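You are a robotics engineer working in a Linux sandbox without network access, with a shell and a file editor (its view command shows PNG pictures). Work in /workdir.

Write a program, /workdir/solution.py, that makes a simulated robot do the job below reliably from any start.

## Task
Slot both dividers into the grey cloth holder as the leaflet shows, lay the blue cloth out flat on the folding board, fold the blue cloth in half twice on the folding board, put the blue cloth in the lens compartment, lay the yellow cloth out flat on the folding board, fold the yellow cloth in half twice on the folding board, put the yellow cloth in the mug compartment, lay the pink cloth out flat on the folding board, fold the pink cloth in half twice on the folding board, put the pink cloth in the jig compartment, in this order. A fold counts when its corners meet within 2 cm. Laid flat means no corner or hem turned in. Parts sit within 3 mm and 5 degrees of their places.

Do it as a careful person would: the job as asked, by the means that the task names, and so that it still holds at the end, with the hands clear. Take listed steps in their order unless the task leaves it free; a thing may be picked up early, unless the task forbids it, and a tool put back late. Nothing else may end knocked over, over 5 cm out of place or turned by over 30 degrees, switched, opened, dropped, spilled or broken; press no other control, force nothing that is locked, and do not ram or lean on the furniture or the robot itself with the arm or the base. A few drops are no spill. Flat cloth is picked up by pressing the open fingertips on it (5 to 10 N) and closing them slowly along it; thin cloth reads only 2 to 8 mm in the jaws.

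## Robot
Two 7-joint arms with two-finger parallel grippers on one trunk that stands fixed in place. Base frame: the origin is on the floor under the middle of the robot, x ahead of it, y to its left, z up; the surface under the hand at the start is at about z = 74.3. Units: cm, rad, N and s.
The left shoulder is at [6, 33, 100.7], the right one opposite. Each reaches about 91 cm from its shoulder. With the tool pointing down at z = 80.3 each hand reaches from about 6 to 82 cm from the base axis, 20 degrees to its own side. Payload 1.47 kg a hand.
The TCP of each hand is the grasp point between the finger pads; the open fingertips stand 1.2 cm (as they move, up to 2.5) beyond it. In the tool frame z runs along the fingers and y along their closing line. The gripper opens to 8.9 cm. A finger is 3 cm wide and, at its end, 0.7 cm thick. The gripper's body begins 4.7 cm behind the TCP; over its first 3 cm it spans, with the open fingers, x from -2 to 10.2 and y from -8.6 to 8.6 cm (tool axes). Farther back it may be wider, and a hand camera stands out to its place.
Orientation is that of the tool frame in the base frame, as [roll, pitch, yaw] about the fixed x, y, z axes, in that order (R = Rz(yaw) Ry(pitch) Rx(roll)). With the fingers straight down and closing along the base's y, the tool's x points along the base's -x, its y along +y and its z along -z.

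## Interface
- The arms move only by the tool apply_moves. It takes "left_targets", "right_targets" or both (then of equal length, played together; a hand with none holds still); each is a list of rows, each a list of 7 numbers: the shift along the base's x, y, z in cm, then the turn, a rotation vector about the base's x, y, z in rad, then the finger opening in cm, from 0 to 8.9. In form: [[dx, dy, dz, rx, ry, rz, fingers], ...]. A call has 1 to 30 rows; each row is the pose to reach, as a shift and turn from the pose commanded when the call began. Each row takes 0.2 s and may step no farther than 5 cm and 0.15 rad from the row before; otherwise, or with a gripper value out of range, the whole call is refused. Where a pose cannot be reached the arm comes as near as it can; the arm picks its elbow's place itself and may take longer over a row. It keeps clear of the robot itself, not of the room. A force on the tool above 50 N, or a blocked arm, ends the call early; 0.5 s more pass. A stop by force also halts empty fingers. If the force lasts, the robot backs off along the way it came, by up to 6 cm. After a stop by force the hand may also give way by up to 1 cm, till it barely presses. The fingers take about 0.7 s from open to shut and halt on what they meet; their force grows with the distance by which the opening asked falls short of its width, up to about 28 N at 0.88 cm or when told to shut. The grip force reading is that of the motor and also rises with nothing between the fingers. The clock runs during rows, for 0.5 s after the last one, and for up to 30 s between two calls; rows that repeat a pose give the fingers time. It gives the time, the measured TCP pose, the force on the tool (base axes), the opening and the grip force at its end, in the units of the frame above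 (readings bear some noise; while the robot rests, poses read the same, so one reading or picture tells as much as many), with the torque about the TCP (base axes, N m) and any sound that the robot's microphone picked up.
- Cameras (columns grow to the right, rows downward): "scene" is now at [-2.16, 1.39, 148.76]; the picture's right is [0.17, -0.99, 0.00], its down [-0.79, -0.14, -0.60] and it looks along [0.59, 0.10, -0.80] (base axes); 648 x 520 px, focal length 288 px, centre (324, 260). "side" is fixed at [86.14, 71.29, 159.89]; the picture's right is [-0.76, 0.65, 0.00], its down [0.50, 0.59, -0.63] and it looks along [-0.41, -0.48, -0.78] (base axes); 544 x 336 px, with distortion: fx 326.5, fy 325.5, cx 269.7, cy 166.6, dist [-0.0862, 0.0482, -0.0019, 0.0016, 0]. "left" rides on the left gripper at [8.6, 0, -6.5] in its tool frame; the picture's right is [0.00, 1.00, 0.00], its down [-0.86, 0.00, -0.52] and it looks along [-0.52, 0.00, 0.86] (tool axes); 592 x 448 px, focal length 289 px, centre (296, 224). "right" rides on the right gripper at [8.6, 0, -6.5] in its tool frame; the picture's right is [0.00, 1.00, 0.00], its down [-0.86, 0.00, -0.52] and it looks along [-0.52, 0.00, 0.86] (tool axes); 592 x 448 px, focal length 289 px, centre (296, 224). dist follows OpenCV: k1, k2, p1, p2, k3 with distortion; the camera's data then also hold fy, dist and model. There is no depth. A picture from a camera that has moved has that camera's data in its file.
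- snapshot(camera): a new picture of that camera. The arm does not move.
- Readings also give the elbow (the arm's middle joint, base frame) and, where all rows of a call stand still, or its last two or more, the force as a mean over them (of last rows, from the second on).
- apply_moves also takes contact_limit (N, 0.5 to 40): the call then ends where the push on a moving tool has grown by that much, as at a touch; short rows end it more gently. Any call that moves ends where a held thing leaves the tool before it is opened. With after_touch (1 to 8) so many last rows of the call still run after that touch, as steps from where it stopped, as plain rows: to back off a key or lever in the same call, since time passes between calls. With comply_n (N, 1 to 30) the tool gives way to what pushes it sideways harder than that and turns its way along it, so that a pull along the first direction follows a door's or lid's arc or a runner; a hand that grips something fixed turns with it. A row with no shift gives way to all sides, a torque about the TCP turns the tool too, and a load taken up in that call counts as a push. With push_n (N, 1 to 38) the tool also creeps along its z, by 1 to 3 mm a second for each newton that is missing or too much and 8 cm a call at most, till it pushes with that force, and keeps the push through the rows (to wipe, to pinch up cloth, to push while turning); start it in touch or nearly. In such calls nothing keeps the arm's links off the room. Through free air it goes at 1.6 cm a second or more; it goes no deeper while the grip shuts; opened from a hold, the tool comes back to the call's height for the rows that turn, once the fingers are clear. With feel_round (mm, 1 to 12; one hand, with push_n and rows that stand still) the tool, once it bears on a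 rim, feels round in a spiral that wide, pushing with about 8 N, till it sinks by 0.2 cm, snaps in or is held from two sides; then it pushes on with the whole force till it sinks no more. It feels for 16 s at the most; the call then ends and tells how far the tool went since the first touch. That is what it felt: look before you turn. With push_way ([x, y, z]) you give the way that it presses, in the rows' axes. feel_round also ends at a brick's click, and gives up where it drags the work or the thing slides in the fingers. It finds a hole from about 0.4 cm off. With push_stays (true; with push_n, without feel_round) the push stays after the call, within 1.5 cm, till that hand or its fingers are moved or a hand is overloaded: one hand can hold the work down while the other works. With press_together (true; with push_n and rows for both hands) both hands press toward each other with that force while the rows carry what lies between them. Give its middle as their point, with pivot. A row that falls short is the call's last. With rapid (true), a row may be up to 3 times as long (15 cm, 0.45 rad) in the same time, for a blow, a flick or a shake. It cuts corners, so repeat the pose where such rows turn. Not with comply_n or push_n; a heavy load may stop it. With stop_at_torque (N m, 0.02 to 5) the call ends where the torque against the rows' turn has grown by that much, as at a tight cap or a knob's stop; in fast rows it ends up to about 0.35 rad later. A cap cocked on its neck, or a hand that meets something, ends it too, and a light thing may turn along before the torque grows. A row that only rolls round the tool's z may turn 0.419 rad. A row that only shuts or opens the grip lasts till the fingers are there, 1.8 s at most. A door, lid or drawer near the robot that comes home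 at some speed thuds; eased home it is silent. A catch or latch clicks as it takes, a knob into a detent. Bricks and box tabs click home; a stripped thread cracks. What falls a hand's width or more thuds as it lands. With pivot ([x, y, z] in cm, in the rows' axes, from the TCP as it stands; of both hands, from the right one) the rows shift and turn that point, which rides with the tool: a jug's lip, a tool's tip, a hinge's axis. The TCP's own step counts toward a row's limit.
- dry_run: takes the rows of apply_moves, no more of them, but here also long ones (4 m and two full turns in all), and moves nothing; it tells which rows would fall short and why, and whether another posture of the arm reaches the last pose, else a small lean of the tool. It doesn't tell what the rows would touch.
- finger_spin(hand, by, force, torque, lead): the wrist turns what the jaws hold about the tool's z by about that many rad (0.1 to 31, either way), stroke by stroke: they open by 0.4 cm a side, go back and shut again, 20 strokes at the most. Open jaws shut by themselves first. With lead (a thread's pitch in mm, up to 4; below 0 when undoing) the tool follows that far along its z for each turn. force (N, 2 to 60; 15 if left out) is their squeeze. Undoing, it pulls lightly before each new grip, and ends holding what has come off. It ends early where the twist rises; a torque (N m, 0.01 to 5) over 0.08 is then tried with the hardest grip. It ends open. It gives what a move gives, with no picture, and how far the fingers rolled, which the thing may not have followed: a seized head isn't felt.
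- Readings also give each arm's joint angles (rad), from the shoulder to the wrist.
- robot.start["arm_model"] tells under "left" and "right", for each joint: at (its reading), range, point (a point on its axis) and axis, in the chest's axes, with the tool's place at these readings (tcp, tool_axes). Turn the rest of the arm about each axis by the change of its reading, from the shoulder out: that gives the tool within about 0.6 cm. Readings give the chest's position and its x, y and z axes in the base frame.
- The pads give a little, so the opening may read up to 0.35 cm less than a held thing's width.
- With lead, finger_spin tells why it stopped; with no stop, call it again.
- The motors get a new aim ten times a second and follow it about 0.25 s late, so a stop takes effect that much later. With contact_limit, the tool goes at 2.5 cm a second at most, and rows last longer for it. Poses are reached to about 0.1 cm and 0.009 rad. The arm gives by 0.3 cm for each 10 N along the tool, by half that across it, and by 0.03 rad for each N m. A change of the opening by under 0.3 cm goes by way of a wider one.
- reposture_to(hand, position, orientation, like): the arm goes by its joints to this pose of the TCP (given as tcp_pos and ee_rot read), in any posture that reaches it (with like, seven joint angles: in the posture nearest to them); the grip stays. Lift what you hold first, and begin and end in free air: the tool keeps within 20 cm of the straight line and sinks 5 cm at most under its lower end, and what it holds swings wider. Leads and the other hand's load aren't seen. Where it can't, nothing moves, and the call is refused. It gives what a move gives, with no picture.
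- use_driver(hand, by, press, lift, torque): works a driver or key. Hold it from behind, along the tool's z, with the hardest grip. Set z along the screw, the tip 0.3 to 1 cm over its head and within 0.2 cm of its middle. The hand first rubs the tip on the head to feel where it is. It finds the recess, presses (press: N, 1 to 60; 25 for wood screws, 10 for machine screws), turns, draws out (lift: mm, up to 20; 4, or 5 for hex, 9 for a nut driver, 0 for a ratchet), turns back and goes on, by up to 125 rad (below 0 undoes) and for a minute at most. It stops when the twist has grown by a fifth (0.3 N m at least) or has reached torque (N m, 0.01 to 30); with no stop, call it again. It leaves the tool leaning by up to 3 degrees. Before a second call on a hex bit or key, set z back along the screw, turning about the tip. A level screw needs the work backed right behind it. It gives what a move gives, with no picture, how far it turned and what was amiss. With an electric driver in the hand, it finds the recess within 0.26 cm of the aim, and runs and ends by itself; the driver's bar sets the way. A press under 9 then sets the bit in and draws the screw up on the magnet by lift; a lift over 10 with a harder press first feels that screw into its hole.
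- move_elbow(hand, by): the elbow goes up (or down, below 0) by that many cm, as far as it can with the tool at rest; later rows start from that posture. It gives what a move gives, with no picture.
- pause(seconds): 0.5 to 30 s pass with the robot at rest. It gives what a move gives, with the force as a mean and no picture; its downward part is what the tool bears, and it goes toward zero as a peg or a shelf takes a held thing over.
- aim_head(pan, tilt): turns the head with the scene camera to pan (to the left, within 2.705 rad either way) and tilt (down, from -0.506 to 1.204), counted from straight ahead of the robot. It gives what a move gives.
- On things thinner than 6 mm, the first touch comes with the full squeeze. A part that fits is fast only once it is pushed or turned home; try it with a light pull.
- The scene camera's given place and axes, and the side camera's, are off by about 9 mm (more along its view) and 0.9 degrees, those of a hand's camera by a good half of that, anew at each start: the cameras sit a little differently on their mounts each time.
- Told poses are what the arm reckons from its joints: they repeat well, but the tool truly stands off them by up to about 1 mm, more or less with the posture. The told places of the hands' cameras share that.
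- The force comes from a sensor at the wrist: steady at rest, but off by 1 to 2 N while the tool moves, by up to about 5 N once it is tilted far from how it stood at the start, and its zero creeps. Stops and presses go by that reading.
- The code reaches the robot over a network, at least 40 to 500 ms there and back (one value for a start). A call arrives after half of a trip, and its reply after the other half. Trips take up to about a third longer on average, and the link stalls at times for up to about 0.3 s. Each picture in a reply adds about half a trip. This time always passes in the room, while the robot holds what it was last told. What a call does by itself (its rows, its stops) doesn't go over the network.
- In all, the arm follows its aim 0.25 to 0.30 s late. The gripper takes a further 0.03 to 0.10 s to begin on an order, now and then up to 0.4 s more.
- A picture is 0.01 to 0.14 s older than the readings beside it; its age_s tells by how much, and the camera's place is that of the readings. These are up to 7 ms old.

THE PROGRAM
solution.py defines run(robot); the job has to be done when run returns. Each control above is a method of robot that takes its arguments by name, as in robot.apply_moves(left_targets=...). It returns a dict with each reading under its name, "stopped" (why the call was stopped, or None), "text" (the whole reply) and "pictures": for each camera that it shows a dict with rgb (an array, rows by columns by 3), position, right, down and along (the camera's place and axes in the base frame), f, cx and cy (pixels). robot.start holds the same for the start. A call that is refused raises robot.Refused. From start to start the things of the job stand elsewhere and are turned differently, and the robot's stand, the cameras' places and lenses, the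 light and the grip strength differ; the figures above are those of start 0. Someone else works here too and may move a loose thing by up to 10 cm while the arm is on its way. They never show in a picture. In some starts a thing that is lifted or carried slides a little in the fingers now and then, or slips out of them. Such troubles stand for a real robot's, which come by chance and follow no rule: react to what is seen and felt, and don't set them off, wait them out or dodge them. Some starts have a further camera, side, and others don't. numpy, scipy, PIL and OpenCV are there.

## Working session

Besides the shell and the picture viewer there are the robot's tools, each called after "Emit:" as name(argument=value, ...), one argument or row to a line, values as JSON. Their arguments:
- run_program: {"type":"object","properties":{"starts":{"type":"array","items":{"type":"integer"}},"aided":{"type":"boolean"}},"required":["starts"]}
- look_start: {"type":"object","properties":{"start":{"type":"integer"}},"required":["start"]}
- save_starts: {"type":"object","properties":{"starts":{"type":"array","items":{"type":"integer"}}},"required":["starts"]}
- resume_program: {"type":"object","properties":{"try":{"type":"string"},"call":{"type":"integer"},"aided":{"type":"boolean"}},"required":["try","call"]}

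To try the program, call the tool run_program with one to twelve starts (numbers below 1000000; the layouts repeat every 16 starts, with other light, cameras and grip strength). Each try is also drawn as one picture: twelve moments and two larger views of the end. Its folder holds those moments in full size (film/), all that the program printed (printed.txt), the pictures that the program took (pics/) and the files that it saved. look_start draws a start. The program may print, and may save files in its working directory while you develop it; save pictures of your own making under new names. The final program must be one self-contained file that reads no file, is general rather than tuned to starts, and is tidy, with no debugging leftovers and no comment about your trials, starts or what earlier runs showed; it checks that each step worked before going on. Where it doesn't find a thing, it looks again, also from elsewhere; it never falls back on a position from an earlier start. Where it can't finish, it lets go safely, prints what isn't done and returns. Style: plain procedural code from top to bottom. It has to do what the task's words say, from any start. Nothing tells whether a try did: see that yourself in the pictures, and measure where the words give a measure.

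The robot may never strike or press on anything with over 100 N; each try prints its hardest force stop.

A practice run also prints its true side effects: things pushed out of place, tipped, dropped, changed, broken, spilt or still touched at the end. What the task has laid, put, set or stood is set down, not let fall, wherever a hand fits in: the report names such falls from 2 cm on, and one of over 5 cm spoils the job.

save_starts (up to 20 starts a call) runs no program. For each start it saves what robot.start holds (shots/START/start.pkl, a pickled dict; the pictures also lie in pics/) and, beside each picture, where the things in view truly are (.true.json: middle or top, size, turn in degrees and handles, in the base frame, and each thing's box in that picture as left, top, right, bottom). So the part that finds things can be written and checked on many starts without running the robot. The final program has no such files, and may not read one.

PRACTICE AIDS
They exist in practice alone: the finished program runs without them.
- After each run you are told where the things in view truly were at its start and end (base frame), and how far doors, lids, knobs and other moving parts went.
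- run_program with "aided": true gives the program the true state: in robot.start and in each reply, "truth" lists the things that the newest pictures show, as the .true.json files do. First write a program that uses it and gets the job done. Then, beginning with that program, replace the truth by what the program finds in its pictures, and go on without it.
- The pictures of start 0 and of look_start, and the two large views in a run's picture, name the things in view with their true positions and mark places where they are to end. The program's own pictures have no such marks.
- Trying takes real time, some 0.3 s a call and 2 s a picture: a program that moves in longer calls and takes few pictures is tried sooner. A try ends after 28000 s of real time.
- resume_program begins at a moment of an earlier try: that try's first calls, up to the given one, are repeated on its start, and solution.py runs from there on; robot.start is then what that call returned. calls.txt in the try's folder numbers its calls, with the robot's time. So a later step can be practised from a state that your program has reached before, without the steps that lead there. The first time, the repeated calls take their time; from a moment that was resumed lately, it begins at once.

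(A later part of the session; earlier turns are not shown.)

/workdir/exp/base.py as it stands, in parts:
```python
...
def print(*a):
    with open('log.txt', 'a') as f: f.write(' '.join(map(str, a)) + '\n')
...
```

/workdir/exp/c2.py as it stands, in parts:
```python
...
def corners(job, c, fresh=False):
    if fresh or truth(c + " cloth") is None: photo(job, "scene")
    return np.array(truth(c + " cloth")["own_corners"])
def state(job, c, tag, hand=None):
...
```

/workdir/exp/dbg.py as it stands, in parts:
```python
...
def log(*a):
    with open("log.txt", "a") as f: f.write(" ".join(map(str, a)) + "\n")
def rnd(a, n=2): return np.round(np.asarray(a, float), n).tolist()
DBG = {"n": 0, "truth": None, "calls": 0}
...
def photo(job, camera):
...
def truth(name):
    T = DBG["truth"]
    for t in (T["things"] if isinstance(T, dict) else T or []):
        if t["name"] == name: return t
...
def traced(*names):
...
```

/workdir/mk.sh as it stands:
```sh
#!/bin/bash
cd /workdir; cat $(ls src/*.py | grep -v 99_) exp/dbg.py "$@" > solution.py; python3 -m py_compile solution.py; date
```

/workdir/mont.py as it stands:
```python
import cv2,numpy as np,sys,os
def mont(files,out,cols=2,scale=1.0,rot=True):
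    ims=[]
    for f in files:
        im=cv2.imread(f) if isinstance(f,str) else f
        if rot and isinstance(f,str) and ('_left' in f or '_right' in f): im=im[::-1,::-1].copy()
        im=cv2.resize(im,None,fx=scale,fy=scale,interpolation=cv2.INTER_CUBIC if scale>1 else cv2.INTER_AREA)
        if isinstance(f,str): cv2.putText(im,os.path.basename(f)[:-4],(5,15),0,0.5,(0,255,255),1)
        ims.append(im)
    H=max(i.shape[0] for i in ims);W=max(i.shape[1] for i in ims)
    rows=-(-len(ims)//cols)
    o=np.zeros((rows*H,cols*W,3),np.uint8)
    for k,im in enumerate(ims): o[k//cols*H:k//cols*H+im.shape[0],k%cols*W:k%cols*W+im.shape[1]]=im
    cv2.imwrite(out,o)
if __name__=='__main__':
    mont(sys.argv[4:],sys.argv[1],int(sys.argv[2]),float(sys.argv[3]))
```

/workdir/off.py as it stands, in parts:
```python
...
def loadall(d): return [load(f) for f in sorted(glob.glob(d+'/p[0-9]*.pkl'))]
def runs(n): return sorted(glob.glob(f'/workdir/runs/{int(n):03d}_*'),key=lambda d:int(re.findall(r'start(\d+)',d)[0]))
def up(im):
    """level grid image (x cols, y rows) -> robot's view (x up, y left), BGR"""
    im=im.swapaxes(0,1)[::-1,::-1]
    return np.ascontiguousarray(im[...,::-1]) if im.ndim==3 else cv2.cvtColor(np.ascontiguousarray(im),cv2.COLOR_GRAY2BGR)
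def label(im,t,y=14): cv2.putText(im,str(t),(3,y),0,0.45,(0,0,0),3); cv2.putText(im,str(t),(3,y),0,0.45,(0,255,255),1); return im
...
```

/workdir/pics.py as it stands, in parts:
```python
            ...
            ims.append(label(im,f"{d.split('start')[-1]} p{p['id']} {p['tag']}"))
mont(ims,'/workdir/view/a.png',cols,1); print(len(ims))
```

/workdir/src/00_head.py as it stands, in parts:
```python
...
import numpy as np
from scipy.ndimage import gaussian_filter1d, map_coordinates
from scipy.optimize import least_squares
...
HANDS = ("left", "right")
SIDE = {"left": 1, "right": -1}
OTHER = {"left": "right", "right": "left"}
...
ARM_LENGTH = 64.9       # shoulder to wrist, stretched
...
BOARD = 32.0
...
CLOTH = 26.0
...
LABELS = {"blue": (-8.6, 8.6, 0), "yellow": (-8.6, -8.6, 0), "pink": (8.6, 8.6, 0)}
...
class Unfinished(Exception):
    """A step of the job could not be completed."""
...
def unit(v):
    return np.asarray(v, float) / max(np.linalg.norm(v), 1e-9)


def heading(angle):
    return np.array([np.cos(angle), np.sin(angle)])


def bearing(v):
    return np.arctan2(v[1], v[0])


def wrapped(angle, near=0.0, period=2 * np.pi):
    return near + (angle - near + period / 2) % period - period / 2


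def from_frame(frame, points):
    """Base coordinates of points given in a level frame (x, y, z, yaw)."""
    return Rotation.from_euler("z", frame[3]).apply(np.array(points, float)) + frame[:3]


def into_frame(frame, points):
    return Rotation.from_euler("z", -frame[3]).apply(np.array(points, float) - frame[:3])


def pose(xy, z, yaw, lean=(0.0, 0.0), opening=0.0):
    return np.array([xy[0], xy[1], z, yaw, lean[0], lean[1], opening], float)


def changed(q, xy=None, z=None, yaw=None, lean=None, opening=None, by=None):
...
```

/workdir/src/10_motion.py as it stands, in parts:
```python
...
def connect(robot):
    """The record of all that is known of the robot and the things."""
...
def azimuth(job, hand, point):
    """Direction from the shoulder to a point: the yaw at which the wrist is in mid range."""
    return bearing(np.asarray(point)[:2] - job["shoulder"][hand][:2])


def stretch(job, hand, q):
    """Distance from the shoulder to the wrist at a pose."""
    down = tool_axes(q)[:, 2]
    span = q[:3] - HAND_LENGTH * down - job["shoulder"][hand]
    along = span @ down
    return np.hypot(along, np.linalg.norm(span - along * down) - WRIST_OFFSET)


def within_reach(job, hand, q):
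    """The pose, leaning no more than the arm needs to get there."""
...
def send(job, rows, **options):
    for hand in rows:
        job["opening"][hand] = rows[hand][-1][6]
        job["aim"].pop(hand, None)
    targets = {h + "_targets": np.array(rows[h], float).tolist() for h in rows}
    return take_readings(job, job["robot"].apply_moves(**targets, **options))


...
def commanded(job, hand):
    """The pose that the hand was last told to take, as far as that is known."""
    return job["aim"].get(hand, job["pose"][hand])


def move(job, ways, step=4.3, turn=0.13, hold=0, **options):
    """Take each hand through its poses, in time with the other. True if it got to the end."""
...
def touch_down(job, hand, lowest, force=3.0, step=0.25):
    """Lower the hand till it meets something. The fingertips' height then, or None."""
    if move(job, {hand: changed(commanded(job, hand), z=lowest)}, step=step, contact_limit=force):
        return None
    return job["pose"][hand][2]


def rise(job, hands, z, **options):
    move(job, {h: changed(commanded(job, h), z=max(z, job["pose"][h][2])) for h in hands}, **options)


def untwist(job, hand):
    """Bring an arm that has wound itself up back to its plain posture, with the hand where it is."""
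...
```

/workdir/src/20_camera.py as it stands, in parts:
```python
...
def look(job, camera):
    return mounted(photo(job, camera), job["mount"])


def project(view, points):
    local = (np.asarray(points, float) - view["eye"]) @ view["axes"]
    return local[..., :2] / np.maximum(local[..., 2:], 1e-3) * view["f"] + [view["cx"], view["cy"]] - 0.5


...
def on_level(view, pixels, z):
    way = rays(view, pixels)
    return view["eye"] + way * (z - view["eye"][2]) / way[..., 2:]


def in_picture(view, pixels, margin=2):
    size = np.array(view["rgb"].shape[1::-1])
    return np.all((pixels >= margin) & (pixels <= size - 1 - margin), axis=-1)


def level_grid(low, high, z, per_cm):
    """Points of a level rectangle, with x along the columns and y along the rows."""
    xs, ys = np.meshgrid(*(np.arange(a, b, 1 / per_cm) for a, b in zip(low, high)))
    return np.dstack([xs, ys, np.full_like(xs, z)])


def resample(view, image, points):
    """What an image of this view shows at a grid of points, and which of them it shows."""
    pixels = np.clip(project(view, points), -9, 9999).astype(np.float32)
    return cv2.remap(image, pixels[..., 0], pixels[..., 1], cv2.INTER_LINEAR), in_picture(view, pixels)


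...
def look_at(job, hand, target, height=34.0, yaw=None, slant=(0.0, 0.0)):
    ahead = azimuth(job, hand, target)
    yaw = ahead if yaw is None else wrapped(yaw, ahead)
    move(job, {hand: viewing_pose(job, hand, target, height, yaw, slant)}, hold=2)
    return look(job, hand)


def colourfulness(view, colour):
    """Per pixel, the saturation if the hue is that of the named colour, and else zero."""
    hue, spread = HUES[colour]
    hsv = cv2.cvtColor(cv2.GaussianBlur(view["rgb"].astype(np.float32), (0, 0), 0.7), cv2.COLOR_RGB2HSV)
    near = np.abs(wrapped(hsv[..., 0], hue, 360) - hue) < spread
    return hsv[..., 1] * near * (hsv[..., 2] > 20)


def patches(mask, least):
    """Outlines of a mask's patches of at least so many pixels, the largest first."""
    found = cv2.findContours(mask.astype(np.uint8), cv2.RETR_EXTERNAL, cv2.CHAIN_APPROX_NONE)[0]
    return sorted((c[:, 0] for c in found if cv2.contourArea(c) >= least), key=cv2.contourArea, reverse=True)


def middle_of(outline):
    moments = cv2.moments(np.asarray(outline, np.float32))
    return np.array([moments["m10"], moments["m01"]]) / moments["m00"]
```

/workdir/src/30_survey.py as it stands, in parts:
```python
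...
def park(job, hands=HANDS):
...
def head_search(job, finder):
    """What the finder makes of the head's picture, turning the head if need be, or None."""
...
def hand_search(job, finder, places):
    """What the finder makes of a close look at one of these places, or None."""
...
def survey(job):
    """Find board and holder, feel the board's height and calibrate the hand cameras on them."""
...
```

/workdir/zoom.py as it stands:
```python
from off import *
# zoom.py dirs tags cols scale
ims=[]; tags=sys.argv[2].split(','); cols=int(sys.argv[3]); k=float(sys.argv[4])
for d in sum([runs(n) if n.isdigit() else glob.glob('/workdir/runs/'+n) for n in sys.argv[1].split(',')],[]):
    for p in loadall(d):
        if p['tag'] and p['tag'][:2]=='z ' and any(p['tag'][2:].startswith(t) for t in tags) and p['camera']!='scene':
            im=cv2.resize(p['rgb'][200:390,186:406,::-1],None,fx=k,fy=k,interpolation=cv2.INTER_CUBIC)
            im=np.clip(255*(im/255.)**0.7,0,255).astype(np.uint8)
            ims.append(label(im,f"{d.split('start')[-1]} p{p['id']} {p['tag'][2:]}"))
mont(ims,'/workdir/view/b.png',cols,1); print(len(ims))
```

View /workdir/view/b.png

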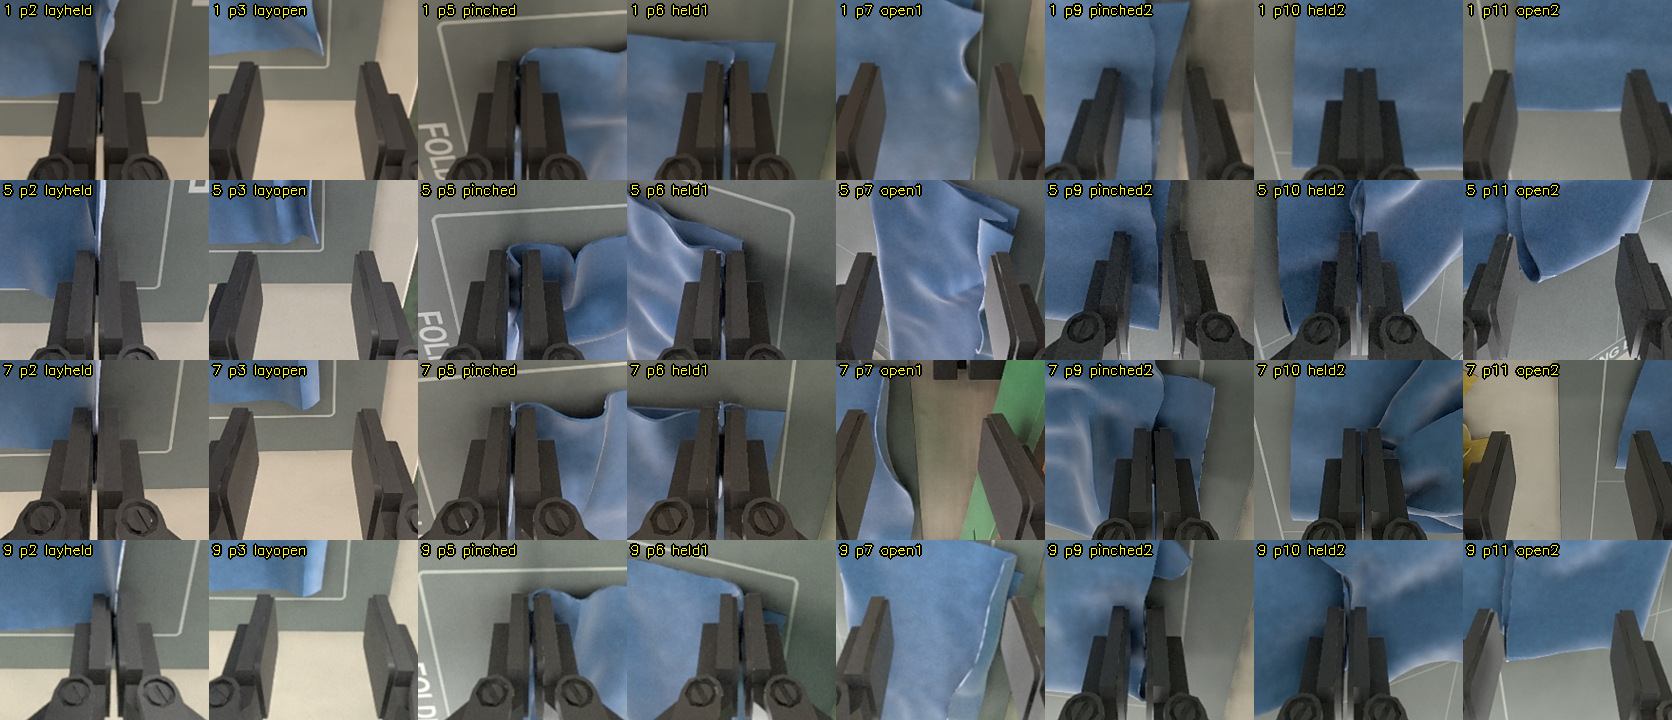

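```bash
cd /workdir
cat > src/45_outline.py <<'EOF'
# ---------------------------------------------------------------- the shape of a cloth

def cross(a, b):
    return a[..., 0] * b[..., 1] - a[..., 1] * b[..., 0]


def area_of(outline):
    return cross(outline, np.roll(outline, -1, axis=0)).sum() / 2


def depth_in(outline, point):
    """How far a point lies inside an outline; below zero outside."""
    return cv2.pointPolygonTest(outline.astype(np.float32), (float(point[0]), float(point[1])), True)


def cloth_share(view, colour):
    """Per pixel, the part of it that is covered by something of the cloth's colour."""
    sure = colourfulness(view, colour) > (0.45 if colour == "yellow" else 0.25)
    sure = cv2.morphologyEx(sure.astype(np.uint8), cv2.MORPH_OPEN, np.ones((3, 3)))
    tint = cv2.GaussianBlur(view["rgb"].astype(np.float32), (0, 0), 0.6) @ np.float32(TINTS[colour])
    inner, outer = cv2.erode(sure, np.ones((5, 5))), 1 - cv2.dilate(sure, np.ones((7, 7)))
    high, low = (cv2.GaussianBlur(tint * part, (0, 0), 2.5) / (cv2.GaussianBlur(np.float32(part), (0, 0), 2.5) + 1e-4)
                 for part in (inner, outer))
    share = np.clip((tint - low) / np.maximum(high - low, 12), 0, 1)
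    return np.where(inner | outer, inner, share).astype(np.float32)


def evenly_spaced(outline):
    """The outline, smoothed, running anticlockwise, with a point every millimetre."""
    outline = gaussian_filter1d(outline[::int(np.sign(area_of(outline)))], 1.5, axis=0, mode="wrap")
    closed = np.vstack([outline, outline[:1]])
    run = np.append(0, np.cumsum(np.linalg.norm(np.diff(closed, axis=0), axis=1)))
    return np.transpose([np.interp(np.arange(0, run[-1], 0.1), run, c) for c in closed.T])


def cloth_outline(view, colour, z):
    """The outline of the cloth as if it lay at this height, or None."""
    share = cloth_share(view, colour)
    points = level_grid((5, -110), (110, 100), z, 2)
    for outline in patches(resample(view, share, points)[0] > 0.5, 4 * 70)[:1]:
        rough = points[outline[:, 1], outline[:, 0], :2]
        fine = level_grid(rough.min(axis=0) - 2, rough.max(axis=0) + 2, z, 10)
        outline = patches(resample(view, share, fine)[0] > 0.5, 0)[0]
        return evenly_spaced(fine[outline[:, 1], outline[:, 0], :2])
    return None


def fitted_line(points):
    """A point on the best line through these points, its direction along them, and their scatter."""
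    middle = points.mean(axis=0)
    way = np.linalg.svd(points - middle, full_matrices=False)[2][0]
    way *= np.sign((points[-1] - points[0]) @ way)
    return middle, way, np.std(cross(points - middle, way))


def stretch_of(outline, first, last):
    return outline.take(range(first, last if last > first else last + len(outline)), axis=0, mode="wrap")


def corners_of(outline):
    """The outline's corners in turn. Their flaw is 0 if sharp and square, and about 1 if doubtful."""
    before, after = outline - np.roll(outline, 25, axis=0), np.roll(outline, -25, axis=0) - outline
    bend = gaussian_filter1d(np.arctan2(cross(before, after), (before * after).sum(axis=1)), 2, mode="wrap")
    found = []
    for i in np.flatnonzero((bend > 0.7) & (bend == maximum_filter1d(bend, 51, mode="wrap"))):
        a, into, rough_a = fitted_line(stretch_of(outline, i - 55, i - 10))
        b, out, rough_b = fitted_line(stretch_of(outline, i + 10, i + 55))
        place = a + into * cross(b - a, out) / max(cross(into, out), 0.3)
        blunt = np.linalg.norm(stretch_of(outline, i - 15, i + 15) - place, axis=1).min()
        askew = np.arctan2(cross(into, out), into @ out) - np.pi / 2
        found.append({"index": i, "tip": outline[i], "place": place, "into": into, "out": out, "blunt": blunt,
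                      "flaw": np.linalg.norm([askew / 0.45, blunt / 1.2, rough_a / 0.3, rough_b / 0.3])})
    return found


def edges_of(outline, corners):
    """The stretches between two corners that could be a whole edge of the cloth, the likeliest first."""
    found = []
    for first, last in itertools.permutations(corners, 2):
        chord = last["place"] - first["place"]
        bulge = np.abs(cross(stretch_of(outline, first["index"], last["index"]) - first["place"], unit(chord))).max()
        spare = np.linalg.norm(chord) - CLOTH
        flaw = np.linalg.norm([first["flaw"], last["flaw"], bulge / 2.5, spare / (1.5 if spare > 0 else 3.5)])
        found.append({"ends": (first, last), "flaw": flaw, "bulge": bulge, "length": CLOTH + spare})
    return sorted((edge for edge in found if edge["flaw"] < 1.5), key=lambda edge: edge["flaw"])


EOF
sed -i 's/from scipy.ndimage import gaussian_filter1d, map_coordinates/from scipy.ndimage import gaussian_filter1d, maximum_filter1d/' src/00_head.py
sed -i '/^HUES = /a TINTS = {"blue": (-1, 0, 1), "yellow": (0.4, 0.6, -1.2), "pink": (1, -1.5, 0.5)}      # weights of red, green, blue' src/00_head.py
cat > shape.py <<'EOF'
from off import *
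# shape.py dirs tags cols px half
def draw(p,c,k,R,z=74.5,text=None):
    o=cloth_outline(p,c,z)
    cen=on_level(p,np.array([296,160.]),74.3)[:2] if o is None else (o.min(0)+o.max(0))/2
    g=level_grid(cen-R,cen+R-1e-3,z,k); im=up(resample(p,p['rgb'],g)[0]); n=im.shape[0]
    P=lambda q:(np.round((n-1-(np.asarray(q)[...,:2]-(cen-R))*k)[...,::-1]*8)).astype(np.int32)
    t=p['T'].get(c+' cloth')
    if o is not None:
        cv2.polylines(im,[P(o)],True,(255,255,255),1,cv2.LINE_AA,3)
        C=corners_of(o)
        for e in edges_of(o,C):
            a,b=[x['place'] for x in e['ends']]; m=(a+b)/2*0.8+0.2*cen
            cv2.putText(im,f"{e['flaw']:.1f}",tuple(int(v) for v in P(m)//8+[-10,4]),0,0.4,(0,255,0),1)
        for x in C:
            cv2.circle(im,tuple(int(v) for v in P(x['place'])),16,(0,255,255),1,cv2.LINE_AA,3)
            cv2.putText(im,f"{x['flaw']:.1f}",tuple(int(v) for v in P(x['tip']*0.8+0.2*cen)//8+[-10,4]),0,0.35,(255,255,255),1)
        label(im,f"{area_of(o)/676:.2f}/{t['lies_open'] if t else ''}",n-5)
    if t:
        for q in t['own_corners']: cv2.circle(im,tuple(int(v) for v in P(on_level(p,project(p,q),z))),16,(0,0,255),-1,cv2.LINE_AA,3)
    return label(im,text or f"{p['file'].split('start')[-1][:-4]} {p['tag']}")
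def which(p):
    for c in LABELS:
        if c in p['tag']: return c
    cen=on_level(p,np.array([296,160.]),74.3)
    return min((c for c in LABELS if c+' cloth' in p['T']),key=lambda c:np.linalg.norm(p['T'][c+' cloth']['centre']-cen))
if __name__=='__main__':
    ims=[]; tags=sys.argv[2].split(','); cols=int(sys.argv[3]); k=float(sys.argv[4]); R=float(sys.argv[5])
    for d in sum([runs(n) if n.isdigit() else glob.glob('/workdir/runs/'+n) for n in sys.argv[1].split(',')],[]):
        for p in loadall(d):
            if p['tag'] and any(re.match(t,p['tag']) for t in tags) and p['camera']!='scene': ims.append(draw(p,which(p),k,R))
    mont(ims,'/workdir/view/a.png',cols,1); print(len(ims))
EOF
python3 shape.py 15,014_start1,014_start6,014_start8,014_start10,014_start13 dragged,laid 7 5.5 21
```

```text
31
```

View /workdir/view/a.png

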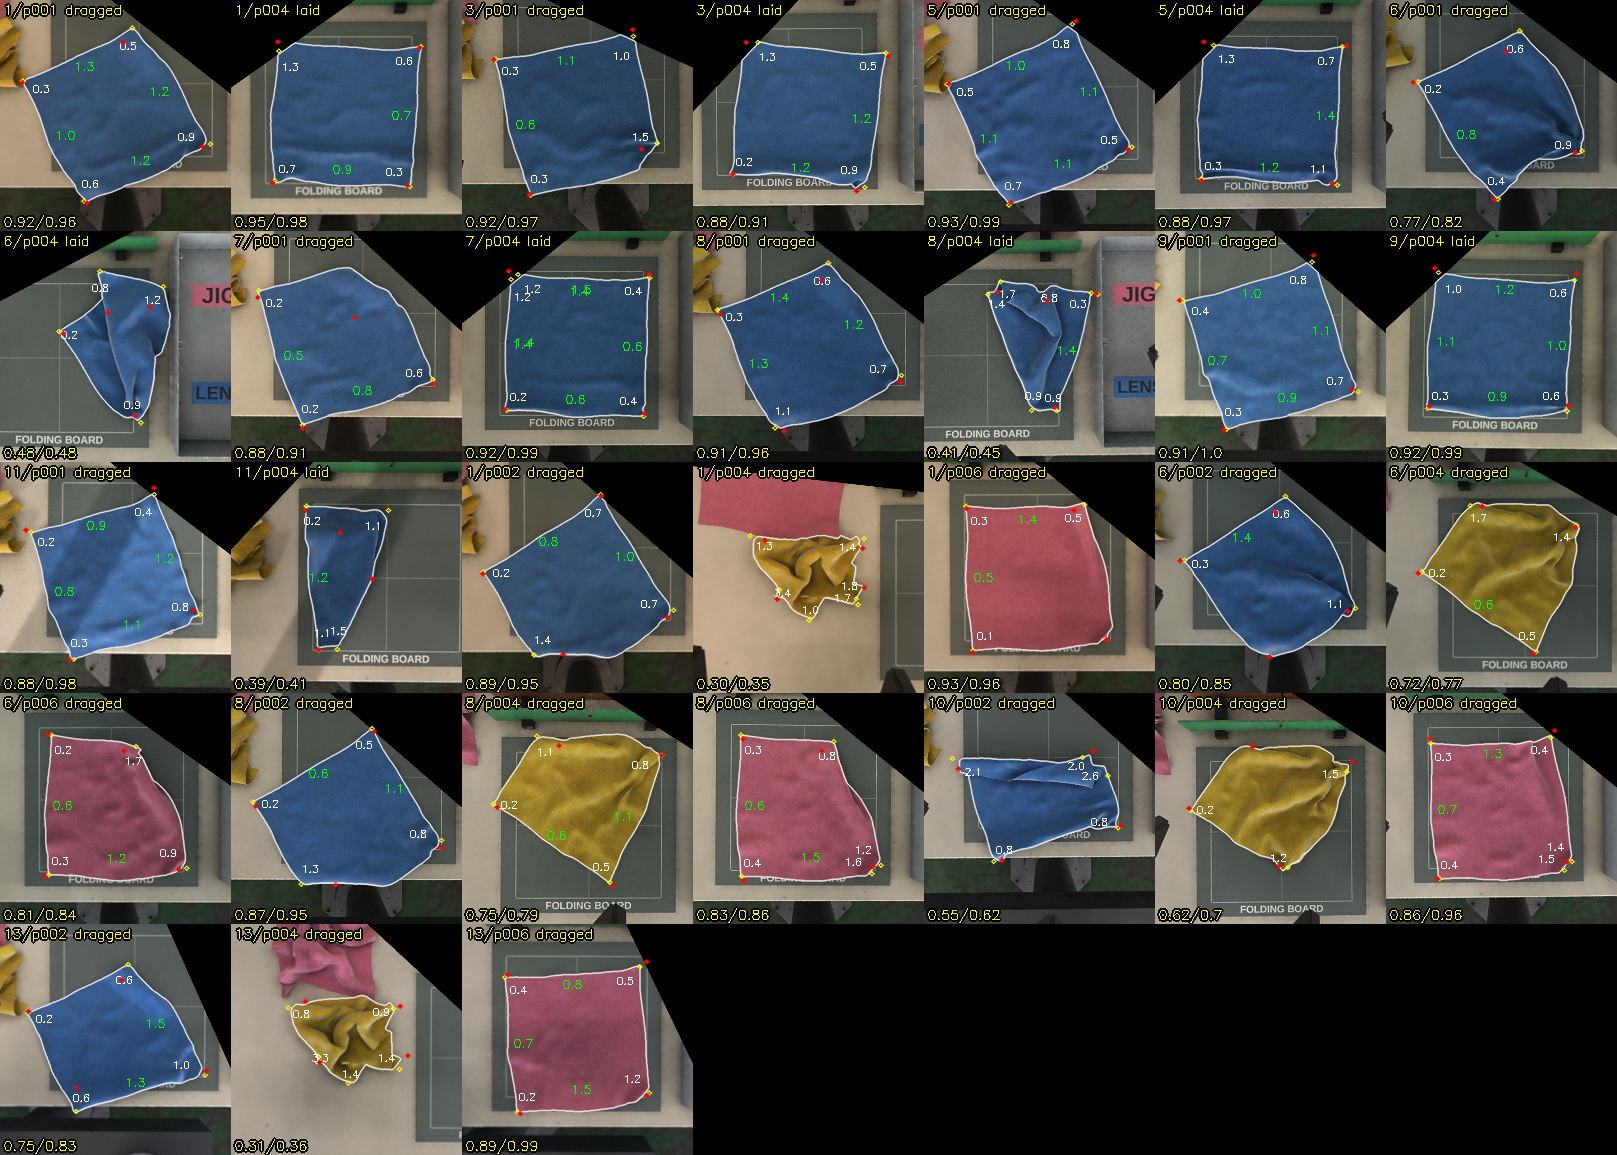

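```bash
cd /workdir && cat >> src/45_outline.py <<'EOF'
def quadrangle(outline):
    """The four-sided figure that fits an outline: its corners, anticlockwise."""
    box = cv2.boxPoints(cv2.minAreaRect(outline.astype(np.float32)))
    ends = sorted(np.linalg.norm(outline - corner, axis=1).argmin() for corner in box)
    sides = [stretch_of(outline, first, last) for first, last in zip(ends, np.roll(ends, -1))]
    found = []
    for before, after in zip(sides[-1:] + sides[:-1], sides):
        (a, into, _), (b, out, _) = fitted_line(before[-70:][:62]), fitted_line(after[:70][-62:])
        found.append(a + into * cross(b - a, out) / max(cross(into, out), 0.3))
    return np.array(found)


def side_lengths(figure):
    return np.linalg.norm(np.roll(figure, -1, axis=0) - figure, axis=1)


def lies_flat(outline):
    """True if the outline is that of the whole cloth, with no corner or hem turned in."""
    square = quadrangle(outline)
    missing = max(-depth_in(outline, corner) for corner in square)
    sides = side_lengths(square)
    return area_of(outline) > 0.93 * CLOTH ** 2 and missing < 0.9 and CLOTH - 1.4 < sides.min() < sides.max() < CLOTH + 1


EOF
cat > src/50_cloth.py <<'EOF'
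# ---------------------------------------------------------------- finding and gripping cloth

V = {"bite1": 2.5, "roll1": 0.06, "inset2": 2.5, "bite2": 3.0, "roll2": 0.1, "over2": 0.0, "low2": 1.2, "arc2": 0.85,
     "bite3": 3.5, "w3": 5.0, "roll3": 0.1, "sweep2": 0.0}


def on_board(job, xy):
    """Board coordinates of a point or of points."""
    return (np.asarray(xy)[..., :2] - job["board"][:2]) @ np.column_stack(
        [heading(job["board"][3]), heading(job["board"][3] + np.pi / 2)])


def board_point(job, x, y):
    return from_frame(job["board"], [x, y, 0])[:2]


def holder_gap(job, xy):
    """How far a point lies outside the holder."""
    return np.abs(into_frame(job["holder"], [*xy[:2], 0])[:2]).max() - HOLDER / 2


def ground(job, xy):
    """The height of the board or the table at a point."""
    return job["board"][2] if np.abs(on_board(job, xy)).max() < BOARD / 2 + 1 else job["table"]


def nearer_hand(job, xy):
    """The hand on whose side of the board a point lies; on the board, the one that reaches it better."""
    aside = on_board(job, xy)[1]
    if abs(aside) > BOARD / 2:
        return "left" if aside > 0 else "right"
    return min(HANDS, key=lambda h: abs(np.linalg.norm(xy[:2] - job["shoulder"][h][:2]) - 47))


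def seen_whole(view, outline, z):
    """True if neither the picture's border nor the open fingers cut the outline."""
    pixels = project(view, np.column_stack([outline, np.full(len(outline), z)]))
    aside, low = ((pixels - [view["cx"], view["cy"]]) / view["f"]).T
    return in_picture(view, pixels, 4).all() and not np.any((low > 0.13) & (np.abs(aside) > 0.3))


def find_cloth(job, colour, place=None, height=46.0, above=0.2):
    """The cloth's outline, from a close look at where it should be, or else wherever it is."""
    z = job["board"][2] + above

    def finder(view):
        return cloth_outline(view, colour, z)

    for _ in range(5):
        if place is None:
            park(job)
            outline = head_search(job, finder)
            if outline is None:
                outline = hand_search(job, finder, from_frame(job["board"], SEARCH_PLACES))
            if outline is None:
                break
        else:
            hand = nearer_hand(job, place)
            park(job, [OTHER[hand]])
            view = look_at(job, hand, [*place, z], height)
            untwist(job, hand)
            outline = finder(view)
            if outline is not None and seen_whole(view, outline, z):
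                return outline
            height = min(height + 6, 58)
        place = None if outline is None else (outline.min(axis=0) + outline.max(axis=0)) / 2
    raise Unfinished("it is not to be seen")


def still_there(job, hand, colour, outline):
    """True if the cloth round the waiting hand lies as the outline says."""
    view = look(job, hand)
    q = job["pose"][hand]
    middle = q[:2] + heading(q[3])
    points = level_grid(middle - 6, middle + 6, job["board"][2] + 0.4, 1)
    share, seen = resample(view, cloth_share(view, colour), points)
    seen &= project(view, points)[..., 1] < view["cy"] + 0.1 * view["f"]
    depths = np.array([depth_in(outline, point) for point in points[seen]])
    return np.sum(((share[seen] > 0.5) != (depths > 0)) & (np.abs(depths) > 1.0)) < 5


def leaning_along(job, hand, q):
    """The pose, leaning as far as the arm needs, but so that both fingertips stay at one height."""
    way = heading(q[3]) * np.sign(np.cos(q[3] - azimuth(job, hand, q)))
    leant = [changed(q, lean=q[4:6] + lean * way) for lean in np.arange(0, 0.3, 0.03)]
    return next((p for p in leant if stretch(job, hand, p) < ARM_LENGTH - 1.2), None)


def reaching(job, hand, q):
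    leant = leaning_along(job, hand, q)
    return within_reach(job, hand, q) if leant is None else leant


def cloth_grip(job, hand, point, inward, bite, width, roll=0.0, outward=0.0):
    """The open pose whose inner finger stands by the bite inside a point of the cloth's edge."""
    xy = point + (bite - width / 2) * heading(inward)
    yaw = wrapped(inward + np.pi / 2, azimuth(job, hand, xy) + outward * SIDE[hand], np.pi)
    return pose(xy, ground(job, xy), yaw, roll * heading(inward), width)


def holds_cloth(job, hands):
    return all(0.02 < job["reply"][h + "_opening"] < 2.2 for h in hands)


def hover(job, grips):
    """Bring the open hands over their grips."""
    return move(job, {h: reaching(job, h, changed(q, by=(0, 0, 10))) for h, q in grips.items()}, hold=1)


def pinch(job, hand, grip, inward, force=5.0):
    """Press the open fingers on the cloth and shut them; the inner one stays if inward is given."""
    grip = reaching(job, hand, grip)
    if not move(job, {hand: changed(grip, by=(0, 0, 5.5))}):
        return False
    touch_down(job, hand, grip[2] - 0.5, step=0.4)
    shift = np.zeros(2) if inward is None else grip[6] / 2 * heading(inward)
    rows = [[*(shift * part), 0, 0, 0, 0, grip[6] * (1 - part)] for part in np.linspace(0, 1, 8)[1:]]
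    send(job, {hand: rows}, push_n=force, push_way=[0, 0, -1])
    return holds_cloth(job, [hand])


def smooth_out(job, hand, inward):
    """Undo a pinch: open the fingers on the board, so that the outer one strokes the hem flat."""
    touch_down(job, hand, job["table"] - 0.3, force=2, step=0.2)
    rows = [[*(-2 * part * heading(inward)), 0, 0, 0, 0, 4 * part] for part in np.linspace(0, 1, 8)[1:]]
    send(job, {hand: rows}, push_n=2, push_way=[0, 0, -1])


def let_cloth_go(job, hands, opening=4.5):
    """Open the fingers just clear of what is under them and take the hands up."""
    rise(job, hands, job["board"][2] + 0.8)
    move(job, {h: changed(commanded(job, h), opening=max(opening, job["opening"][h])) for h in hands}, hold=3)
    clear_cloth(job, hands)


def clear_cloth(job, hands):
    rise(job, hands, job["board"][2] + 5, step=1.5)
    rise(job, hands, job["board"][2] + 11)


# ---------------------------------------------------------------- laying a cloth out

def grab(job, hand, outline, point, depth):
    """Pinch a crumpled cloth some way inside a point of its outline. True if it is held."""
    inward = bearing(middle_of(outline) - point)
    grip = cloth_grip(job, hand, point, inward, depth + 2.5, 5.0)
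    park(job, [OTHER[hand]])
    if hover(job, {hand: grip}) and pinch(job, hand, grip, None, force=6):
        return True
    let_cloth_go(job, [hand])
    return False


def drag(job, hand, way, turn):
    """Pull the held cloth along points (x, y, height) of the board, turning the hand, and let it go."""
    yaws = job["pose"][hand][3] + turn * np.minimum(np.linspace(0, 1.5, len(way)), 1)
    points = from_frame(job["board"], way)
    if move(job, {hand: [within_reach(job, hand, pose(p, p[2], yaw)) for p, yaw in zip(points, yaws)]}, step=2.2):
        move(job, {hand: changed(commanded(job, hand), opening=4, by=unit(points[-1] - points[-2])[:2])}, hold=2)
    let_cloth_go(job, [hand])


def fetch_cloth(job, outline, attempt):
    """Drag a cloth from the table on to the board by its nearest part, which also pulls it open."""
    middle = middle_of(outline)
    towards = heading(bearing(job["board"][:2] - middle) + (0, 0.6, -0.6)[attempt % 3])
    point = outline[(outline @ towards).argmax()]
    hand = nearer_hand(job, middle)
    if grab(job, hand, outline, point, 2.5 + attempt // 2 % 3):
        (x, y), side = on_board(job, job["pose"][hand]), SIDE[hand]
        back = max(on_board(job, middle)[0] - 5, 0)
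        way = [(x, y - side, 1.2), (x - back, y - 4 * side, 1.2), (0, 0, 1.2), (0, -12 * side, 1.1)]
        drag(job, hand, way, wrapped(job["board"][3] - side * np.pi / 2 - bearing(point - middle)))


def shake_out(job, outline, attempt):
    """Lift a tangled cloth by a corner till it hangs, and trail it across the board."""
    middle = middle_of(outline)
    points = [c["tip"] for c in sorted(corners_of(outline), key=lambda c: c["flaw"])
              if np.abs(on_board(job, c["tip"])).max() < BOARD / 2 + 1]
    point = points[attempt // 4 % len(points)] if points else middle + [0.1, 0]
    hand = "left" if leaning_along(job, "left", pose(point, job["board"][2], 0)) is not None else "right"
    if grab(job, hand, outline, point, 1.5):
        x, y = on_board(job, middle)
        start = 27 if hand == "left" else 18
        way = [(x, y, 32), (-6, start, 31), (-6, start, 24), (-3, 8, 4), (-2, 2, 1.2), (0, -13, 1.1)]
        turn = job["board"][3] - np.pi / 2 - bearing(point - middle)
        drag(job, hand, way, wrapped(turn, azimuth(job, hand, job["board"]) - job["pose"][hand][3]))


def slide_cloth(job, middle, goal, turn):
    """Press two fingertips on the cloth's middle and slide and turn it on the board."""
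    hand = nearer_hand(job, (middle + goal) / 2)
    park(job, [OTHER[hand]])
    first = pose(middle, job["board"][2], azimuth(job, hand, middle) - turn / 2, opening=7.0)
    if hover(job, {hand: first}) and move(job, {hand: changed(commanded(job, hand), z=first[2] + 3)}):
        touch_down(job, hand, first[2] - 1.5, force=2, step=0.4)
        last = changed(job["pose"][hand], by=(*goal - middle, 0, turn))
        move(job, {hand: last}, step=0.8, turn=0.07, push_n=3, push_way=[0, 0, -1])
    clear_cloth(job, [hand])


def corner_grips(job, first, last):
    """For each hand its grip at one end of the edge between two corners, which run anticlockwise."""
    along = unit(last - first)
    inward = bearing(along) + np.pi / 2
    hands = HANDS if on_board(job, first)[1] > on_board(job, last)[1] else HANDS[::-1]
    points = (first + FINGER / 2 * along, last - FINGER / 2 * along)
    return {h: cloth_grip(job, h, p, inward, V["bite1"], 4.0, V["roll1"], outward=0.9) for h, p in zip(hands, points)}, inward


def take_edge(job, colour, outline, grips, inward, force=5.0):
    """Pinch the cloth's edge with each of the hands. Unless all of them hold it, it is let go."""
    if not (hover(job, grips) and all(still_there(job, h, colour, outline) for h in grips)):
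        return False
    for hand, grip in grips.items():
        for deeper in (0.0, 0.6):
            if pinch(job, hand, changed(grip, by=deeper * heading(inward)), inward, force):
                break
            rise(job, [hand], grip[2] + 5.5)
    if holds_cloth(job, grips):
        return True
    for hand in grips:
        if holds_cloth(job, [hand]):
            smooth_out(job, hand, inward)
    let_cloth_go(job, list(grips))
    return False


def spread(job, colour, outline, first, last):
    """Lift the cloth by the two corners of an edge till it hangs, and draw it out flat over the board."""
    grips, inward = corner_grips(job, first, last)
    if not take_edge(job, colour, outline, grips, inward):
        return
    turn = wrapped(job["board"][3] - inward, 0, np.pi)
    ahead = np.sign(np.cos(inward - job["board"][3]))
    course = [(6, 27), (16, 27), (16, 24), (8, 17), (-5, 5), (V["bite1"] - CLOTH / 2, 0.9)]
    ways = {}
    for hand in HANDS:
        q = job["pose"][hand]
        points = from_frame(job["board"], [(ahead * x, SIDE[hand] * (CLOTH - FINGER - 0.3) / 2, z) for x, z in course])
        way = [changed(q, by=(*6 * heading(inward), 12)), *(pose(p, p[2], q[3] + turn) for p in points)]
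        ways[hand] = [reaching(job, hand, p) for p in way]
    if not move(job, ways, step=2.2):
        move(job, {h: ways[h][-2:] for h in HANDS}, step=2.2)
    for hand in HANDS:
        smooth_out(job, hand, inward + turn)
    clear_cloth(job, HANDS)


def skew(job, first, last, period=np.pi):
    """The turn that would set the line between two points across the board."""
    return wrapped(job["board"][3] + np.pi / 2 - bearing(last - first), 0, period)


def lay_out(job, colour, place):
    """Work on the cloth till it lies flat and square on the board. Its outline then."""
    centre = job["board"][:2]
    for attempt in range(24):
        outline = find_cloth(job, colour, place)
        place, middle = centre, middle_of(outline)
        ends = [[c["place"] for c in edge["ends"]] for edge in edges_of(outline, corners_of(outline))
                if edge["flaw"] < 1.0 + 0.04 * attempt]
        if np.abs(on_board(job, middle)).max() > BOARD / 2:
            fetch_cloth(job, outline, attempt)
        elif lies_flat(outline):
            square = quadrangle(outline)
            turn = skew(job, square[0] + square[3], square[1] + square[2], np.pi / 2)
            if np.abs(on_board(job, outline)).max() < BOARD / 2 - 1.2:
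                return outline
            slide_cloth(job, middle, centre, turn)
        elif not ends:
            shake_out(job, outline, attempt)
        elif abs(skew(job, *ends[0])) < 0.45 and np.abs(on_board(job, ends[0])).max() < BOARD / 2 + 0.5:
            spread(job, colour, outline, *ends[0])
        else:
            turn = skew(job, *ends[0])
            outward = Rotation.from_euler("z", turn).as_matrix()[:2, :2] @ (np.mean(ends[0], axis=0) - middle)
            goal = board_point(job, 12 * np.sign(outward @ heading(job["board"][3])), 0) - outward
            slide_cloth(job, middle, goal, turn)
    raise Unfinished("it would not lie flat")


# ---------------------------------------------------------------- folding and stowing

def turn_over(job, goals, low, arc=0.85):
    """Carry the held edge in an arc to its goals and let it go there."""
    ways = {}
    for hand, goal in goals.items():
        q = job["pose"][hand]
        span = goal - q[:2]
        ways[hand] = [reaching(job, hand, pose(
            q[:2] + span * (t / 2 + (1 - np.cos(np.pi * t)) / 4),
            q[2] + (job["board"][2] + low - q[2]) * t + arc * np.linalg.norm(span) / 2 * np.sin(np.pi * t), q[3]))
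            for t in np.linspace(0, 1, 13)[1:]]
    move(job, ways, step=1.6)
    let_cloth_go(job, list(goals))


def edge_towards(figure, direction):
    """The figure's corners, beginning with the two of the side that faces a direction."""
    middles = (figure + np.roll(figure, -1, axis=0)) / 2
    return np.roll(figure, -(middles @ heading(direction)).argmax(), axis=0)


def hem_side(job):
    """The direction in which the first fold is made, so that the right hand can make the second."""
    far = np.linalg.norm(board_point(job, 11, 11) - job["shoulder"]["right"][:2])
    return job["board"][3] + (0 if far < 60 else np.pi)


def fold_once(job, colour, outline):
    a, b, c, d = edge_towards(quadrangle(outline), hem_side(job) + np.pi)
    grips, inward = corner_grips(job, a, b)
    if take_edge(job, colour, outline, grips, inward):
        goals, back = corner_grips(job, c, d)
        turn_over(job, {h: q[:2] + q[6] / 2 * heading(back) for h, q in goals.items()}, 0.8)


def fold_again(job, colour, outline):
    a, b, c, d = edge_towards(quadrangle(outline), job["board"][3] - np.pi / 2)
    inward = bearing(b - a) + np.pi / 2
    if (a - b) @ heading(hem_side(job)) < 0:
        a, b, c, d = b, a, d, c
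    park(job, ["left"])
    grip = cloth_grip(job, "right", a + V["inset2"] * unit(b - a), inward, V["bite2"], V["bite2"] + 1.2, V["roll2"])
    if take_edge(job, colour, outline, {"right": grip}, inward, force=7):
        turn_over(job, {"right": d + V["inset2"] * unit(c - d) + (V["bite2"] - V["over2"]) * unit(a - d)}, V["low2"], V["arc2"])


def stow(job, colour, outline):
    a, b, c, d = edge_towards(quadrangle(outline), job["board"][3] - np.pi / 2)
    inward = bearing(b - a) + np.pi / 2
    park(job, ["left"])
    grip = cloth_grip(job, "right", (a + b) / 2, inward, V["bite3"], V["w3"], V["roll3"])
    if take_edge(job, colour, outline, {"right": grip}, inward, force=8):
        q = job["pose"]["right"]
        yaw = wrapped(job["holder"][3], q[3], np.pi)
        points = from_frame(job["holder"], np.add(LABELS[colour], [(0, 8, 17), (0, 8, 14), (0, 0, 6), (0, -4, 1.5)]))
        move(job, {"right": [changed(q, by=(0, 0, 8)), changed(q, by=(0, -4, 17), lean=(0, 0)),
                             *(pose(p, p[2], yaw) for p in points)]}, step=1.8)
        let_cloth_go(job, ["right"], 3.5)


EOF
sed -i '/^HOLDER_FLOOR/i HOLDER = 34.2' src/00_head.py
sed -i '/^WIDE = /a FINGER = 3.0            # width of a finger' src/00_head.py
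sed -i '/^LABELS = /i SEARCH_PLACES = [(0, 0, 0), (0, 32, 0), (20, 32, 0), (0, 55, 0), (0, -37, 0), (20, 0, 0)]       # round the board' src/00_head.py
cat > exp/c3.py <<'EOF'
import os
START = int(os.getcwd().split("start")[-1].split("_")[0]) if "start" in os.getcwd() else 0
def tc(job, c):
    t = truth(c + " cloth")
    return None if t is None else np.array(t["own_corners"]) - job["board"][:3]
def report(job, c, tag):
    K = tc(job, c)
    if K is None: log("@R", c, tag, None); return
    t = truth(c + " cloth"); D = np.linalg.norm(K[:, None] - K, axis=2)
    gap = np.sort(D, axis=1)[:, 1].max() if tag == "fold1" else D.max()
    log("@R", c, tag, "gap %.1f" % gap, rnd(K, 1), t["lies_open"], "top %.1f" % (t["top_z"] - 74.3))
def snap(job, hands, tag):
    old = DBG.get("tag"); DBG["tag"] = "z " + tag
    for h in hands: photo(job, h)
    DBG["tag"] = old
def quick_survey(job):
    survey(job); DBG["joints"] = 1
EOF
cat > exp/e10.py <<'EOF'
traced("fetch_cloth", "shake_out", "slide_cloth", "spread", "take_edge", "still_there", "grab")
def run(robot):
    job = connect(robot); quick_survey(job); b = job["board"]
    for n, c in enumerate(LABELS):
        V.update([dict(), dict(inset2=4.0), dict(inset2=1.5, bite2=2.6), dict(inset2=3, bite2=3.5, roll2=0.06)][(START + n) % 4])
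        log("@V", c, V["inset2"], V["bite2"])
        try:
            DBG["tag"] = "L " + c; o = lay_out(job, c, None); report(job, c, "flat")
            fold_once(job, c, o); DBG["tag"] = "F1 " + c
            o = find_cloth(job, c, b[:2] + 6.5 * heading(hem_side(job)), 36, 0.5); report(job, c, "fold1")
            fold_again(job, c, o); DBG["tag"] = "F2 " + c
            o = find_cloth(job, c, middle_of(o) + [0, 6.5], 30, 0.8); report(job, c, "fold2")
            stow(job, c, o); DBG["tag"] = "S " + c
            o = find_cloth(job, c, from_frame(job["holder"], LABELS[c])[:2], 30, 0.8); report(job, c, "stowed")
        except Unfinished as e: log("@FAIL", e)
        if job["reply"]["time"] > 700: break
EOF
./mk.sh exp/c3.py exp/e10.py
```

```text
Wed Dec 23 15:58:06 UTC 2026
```

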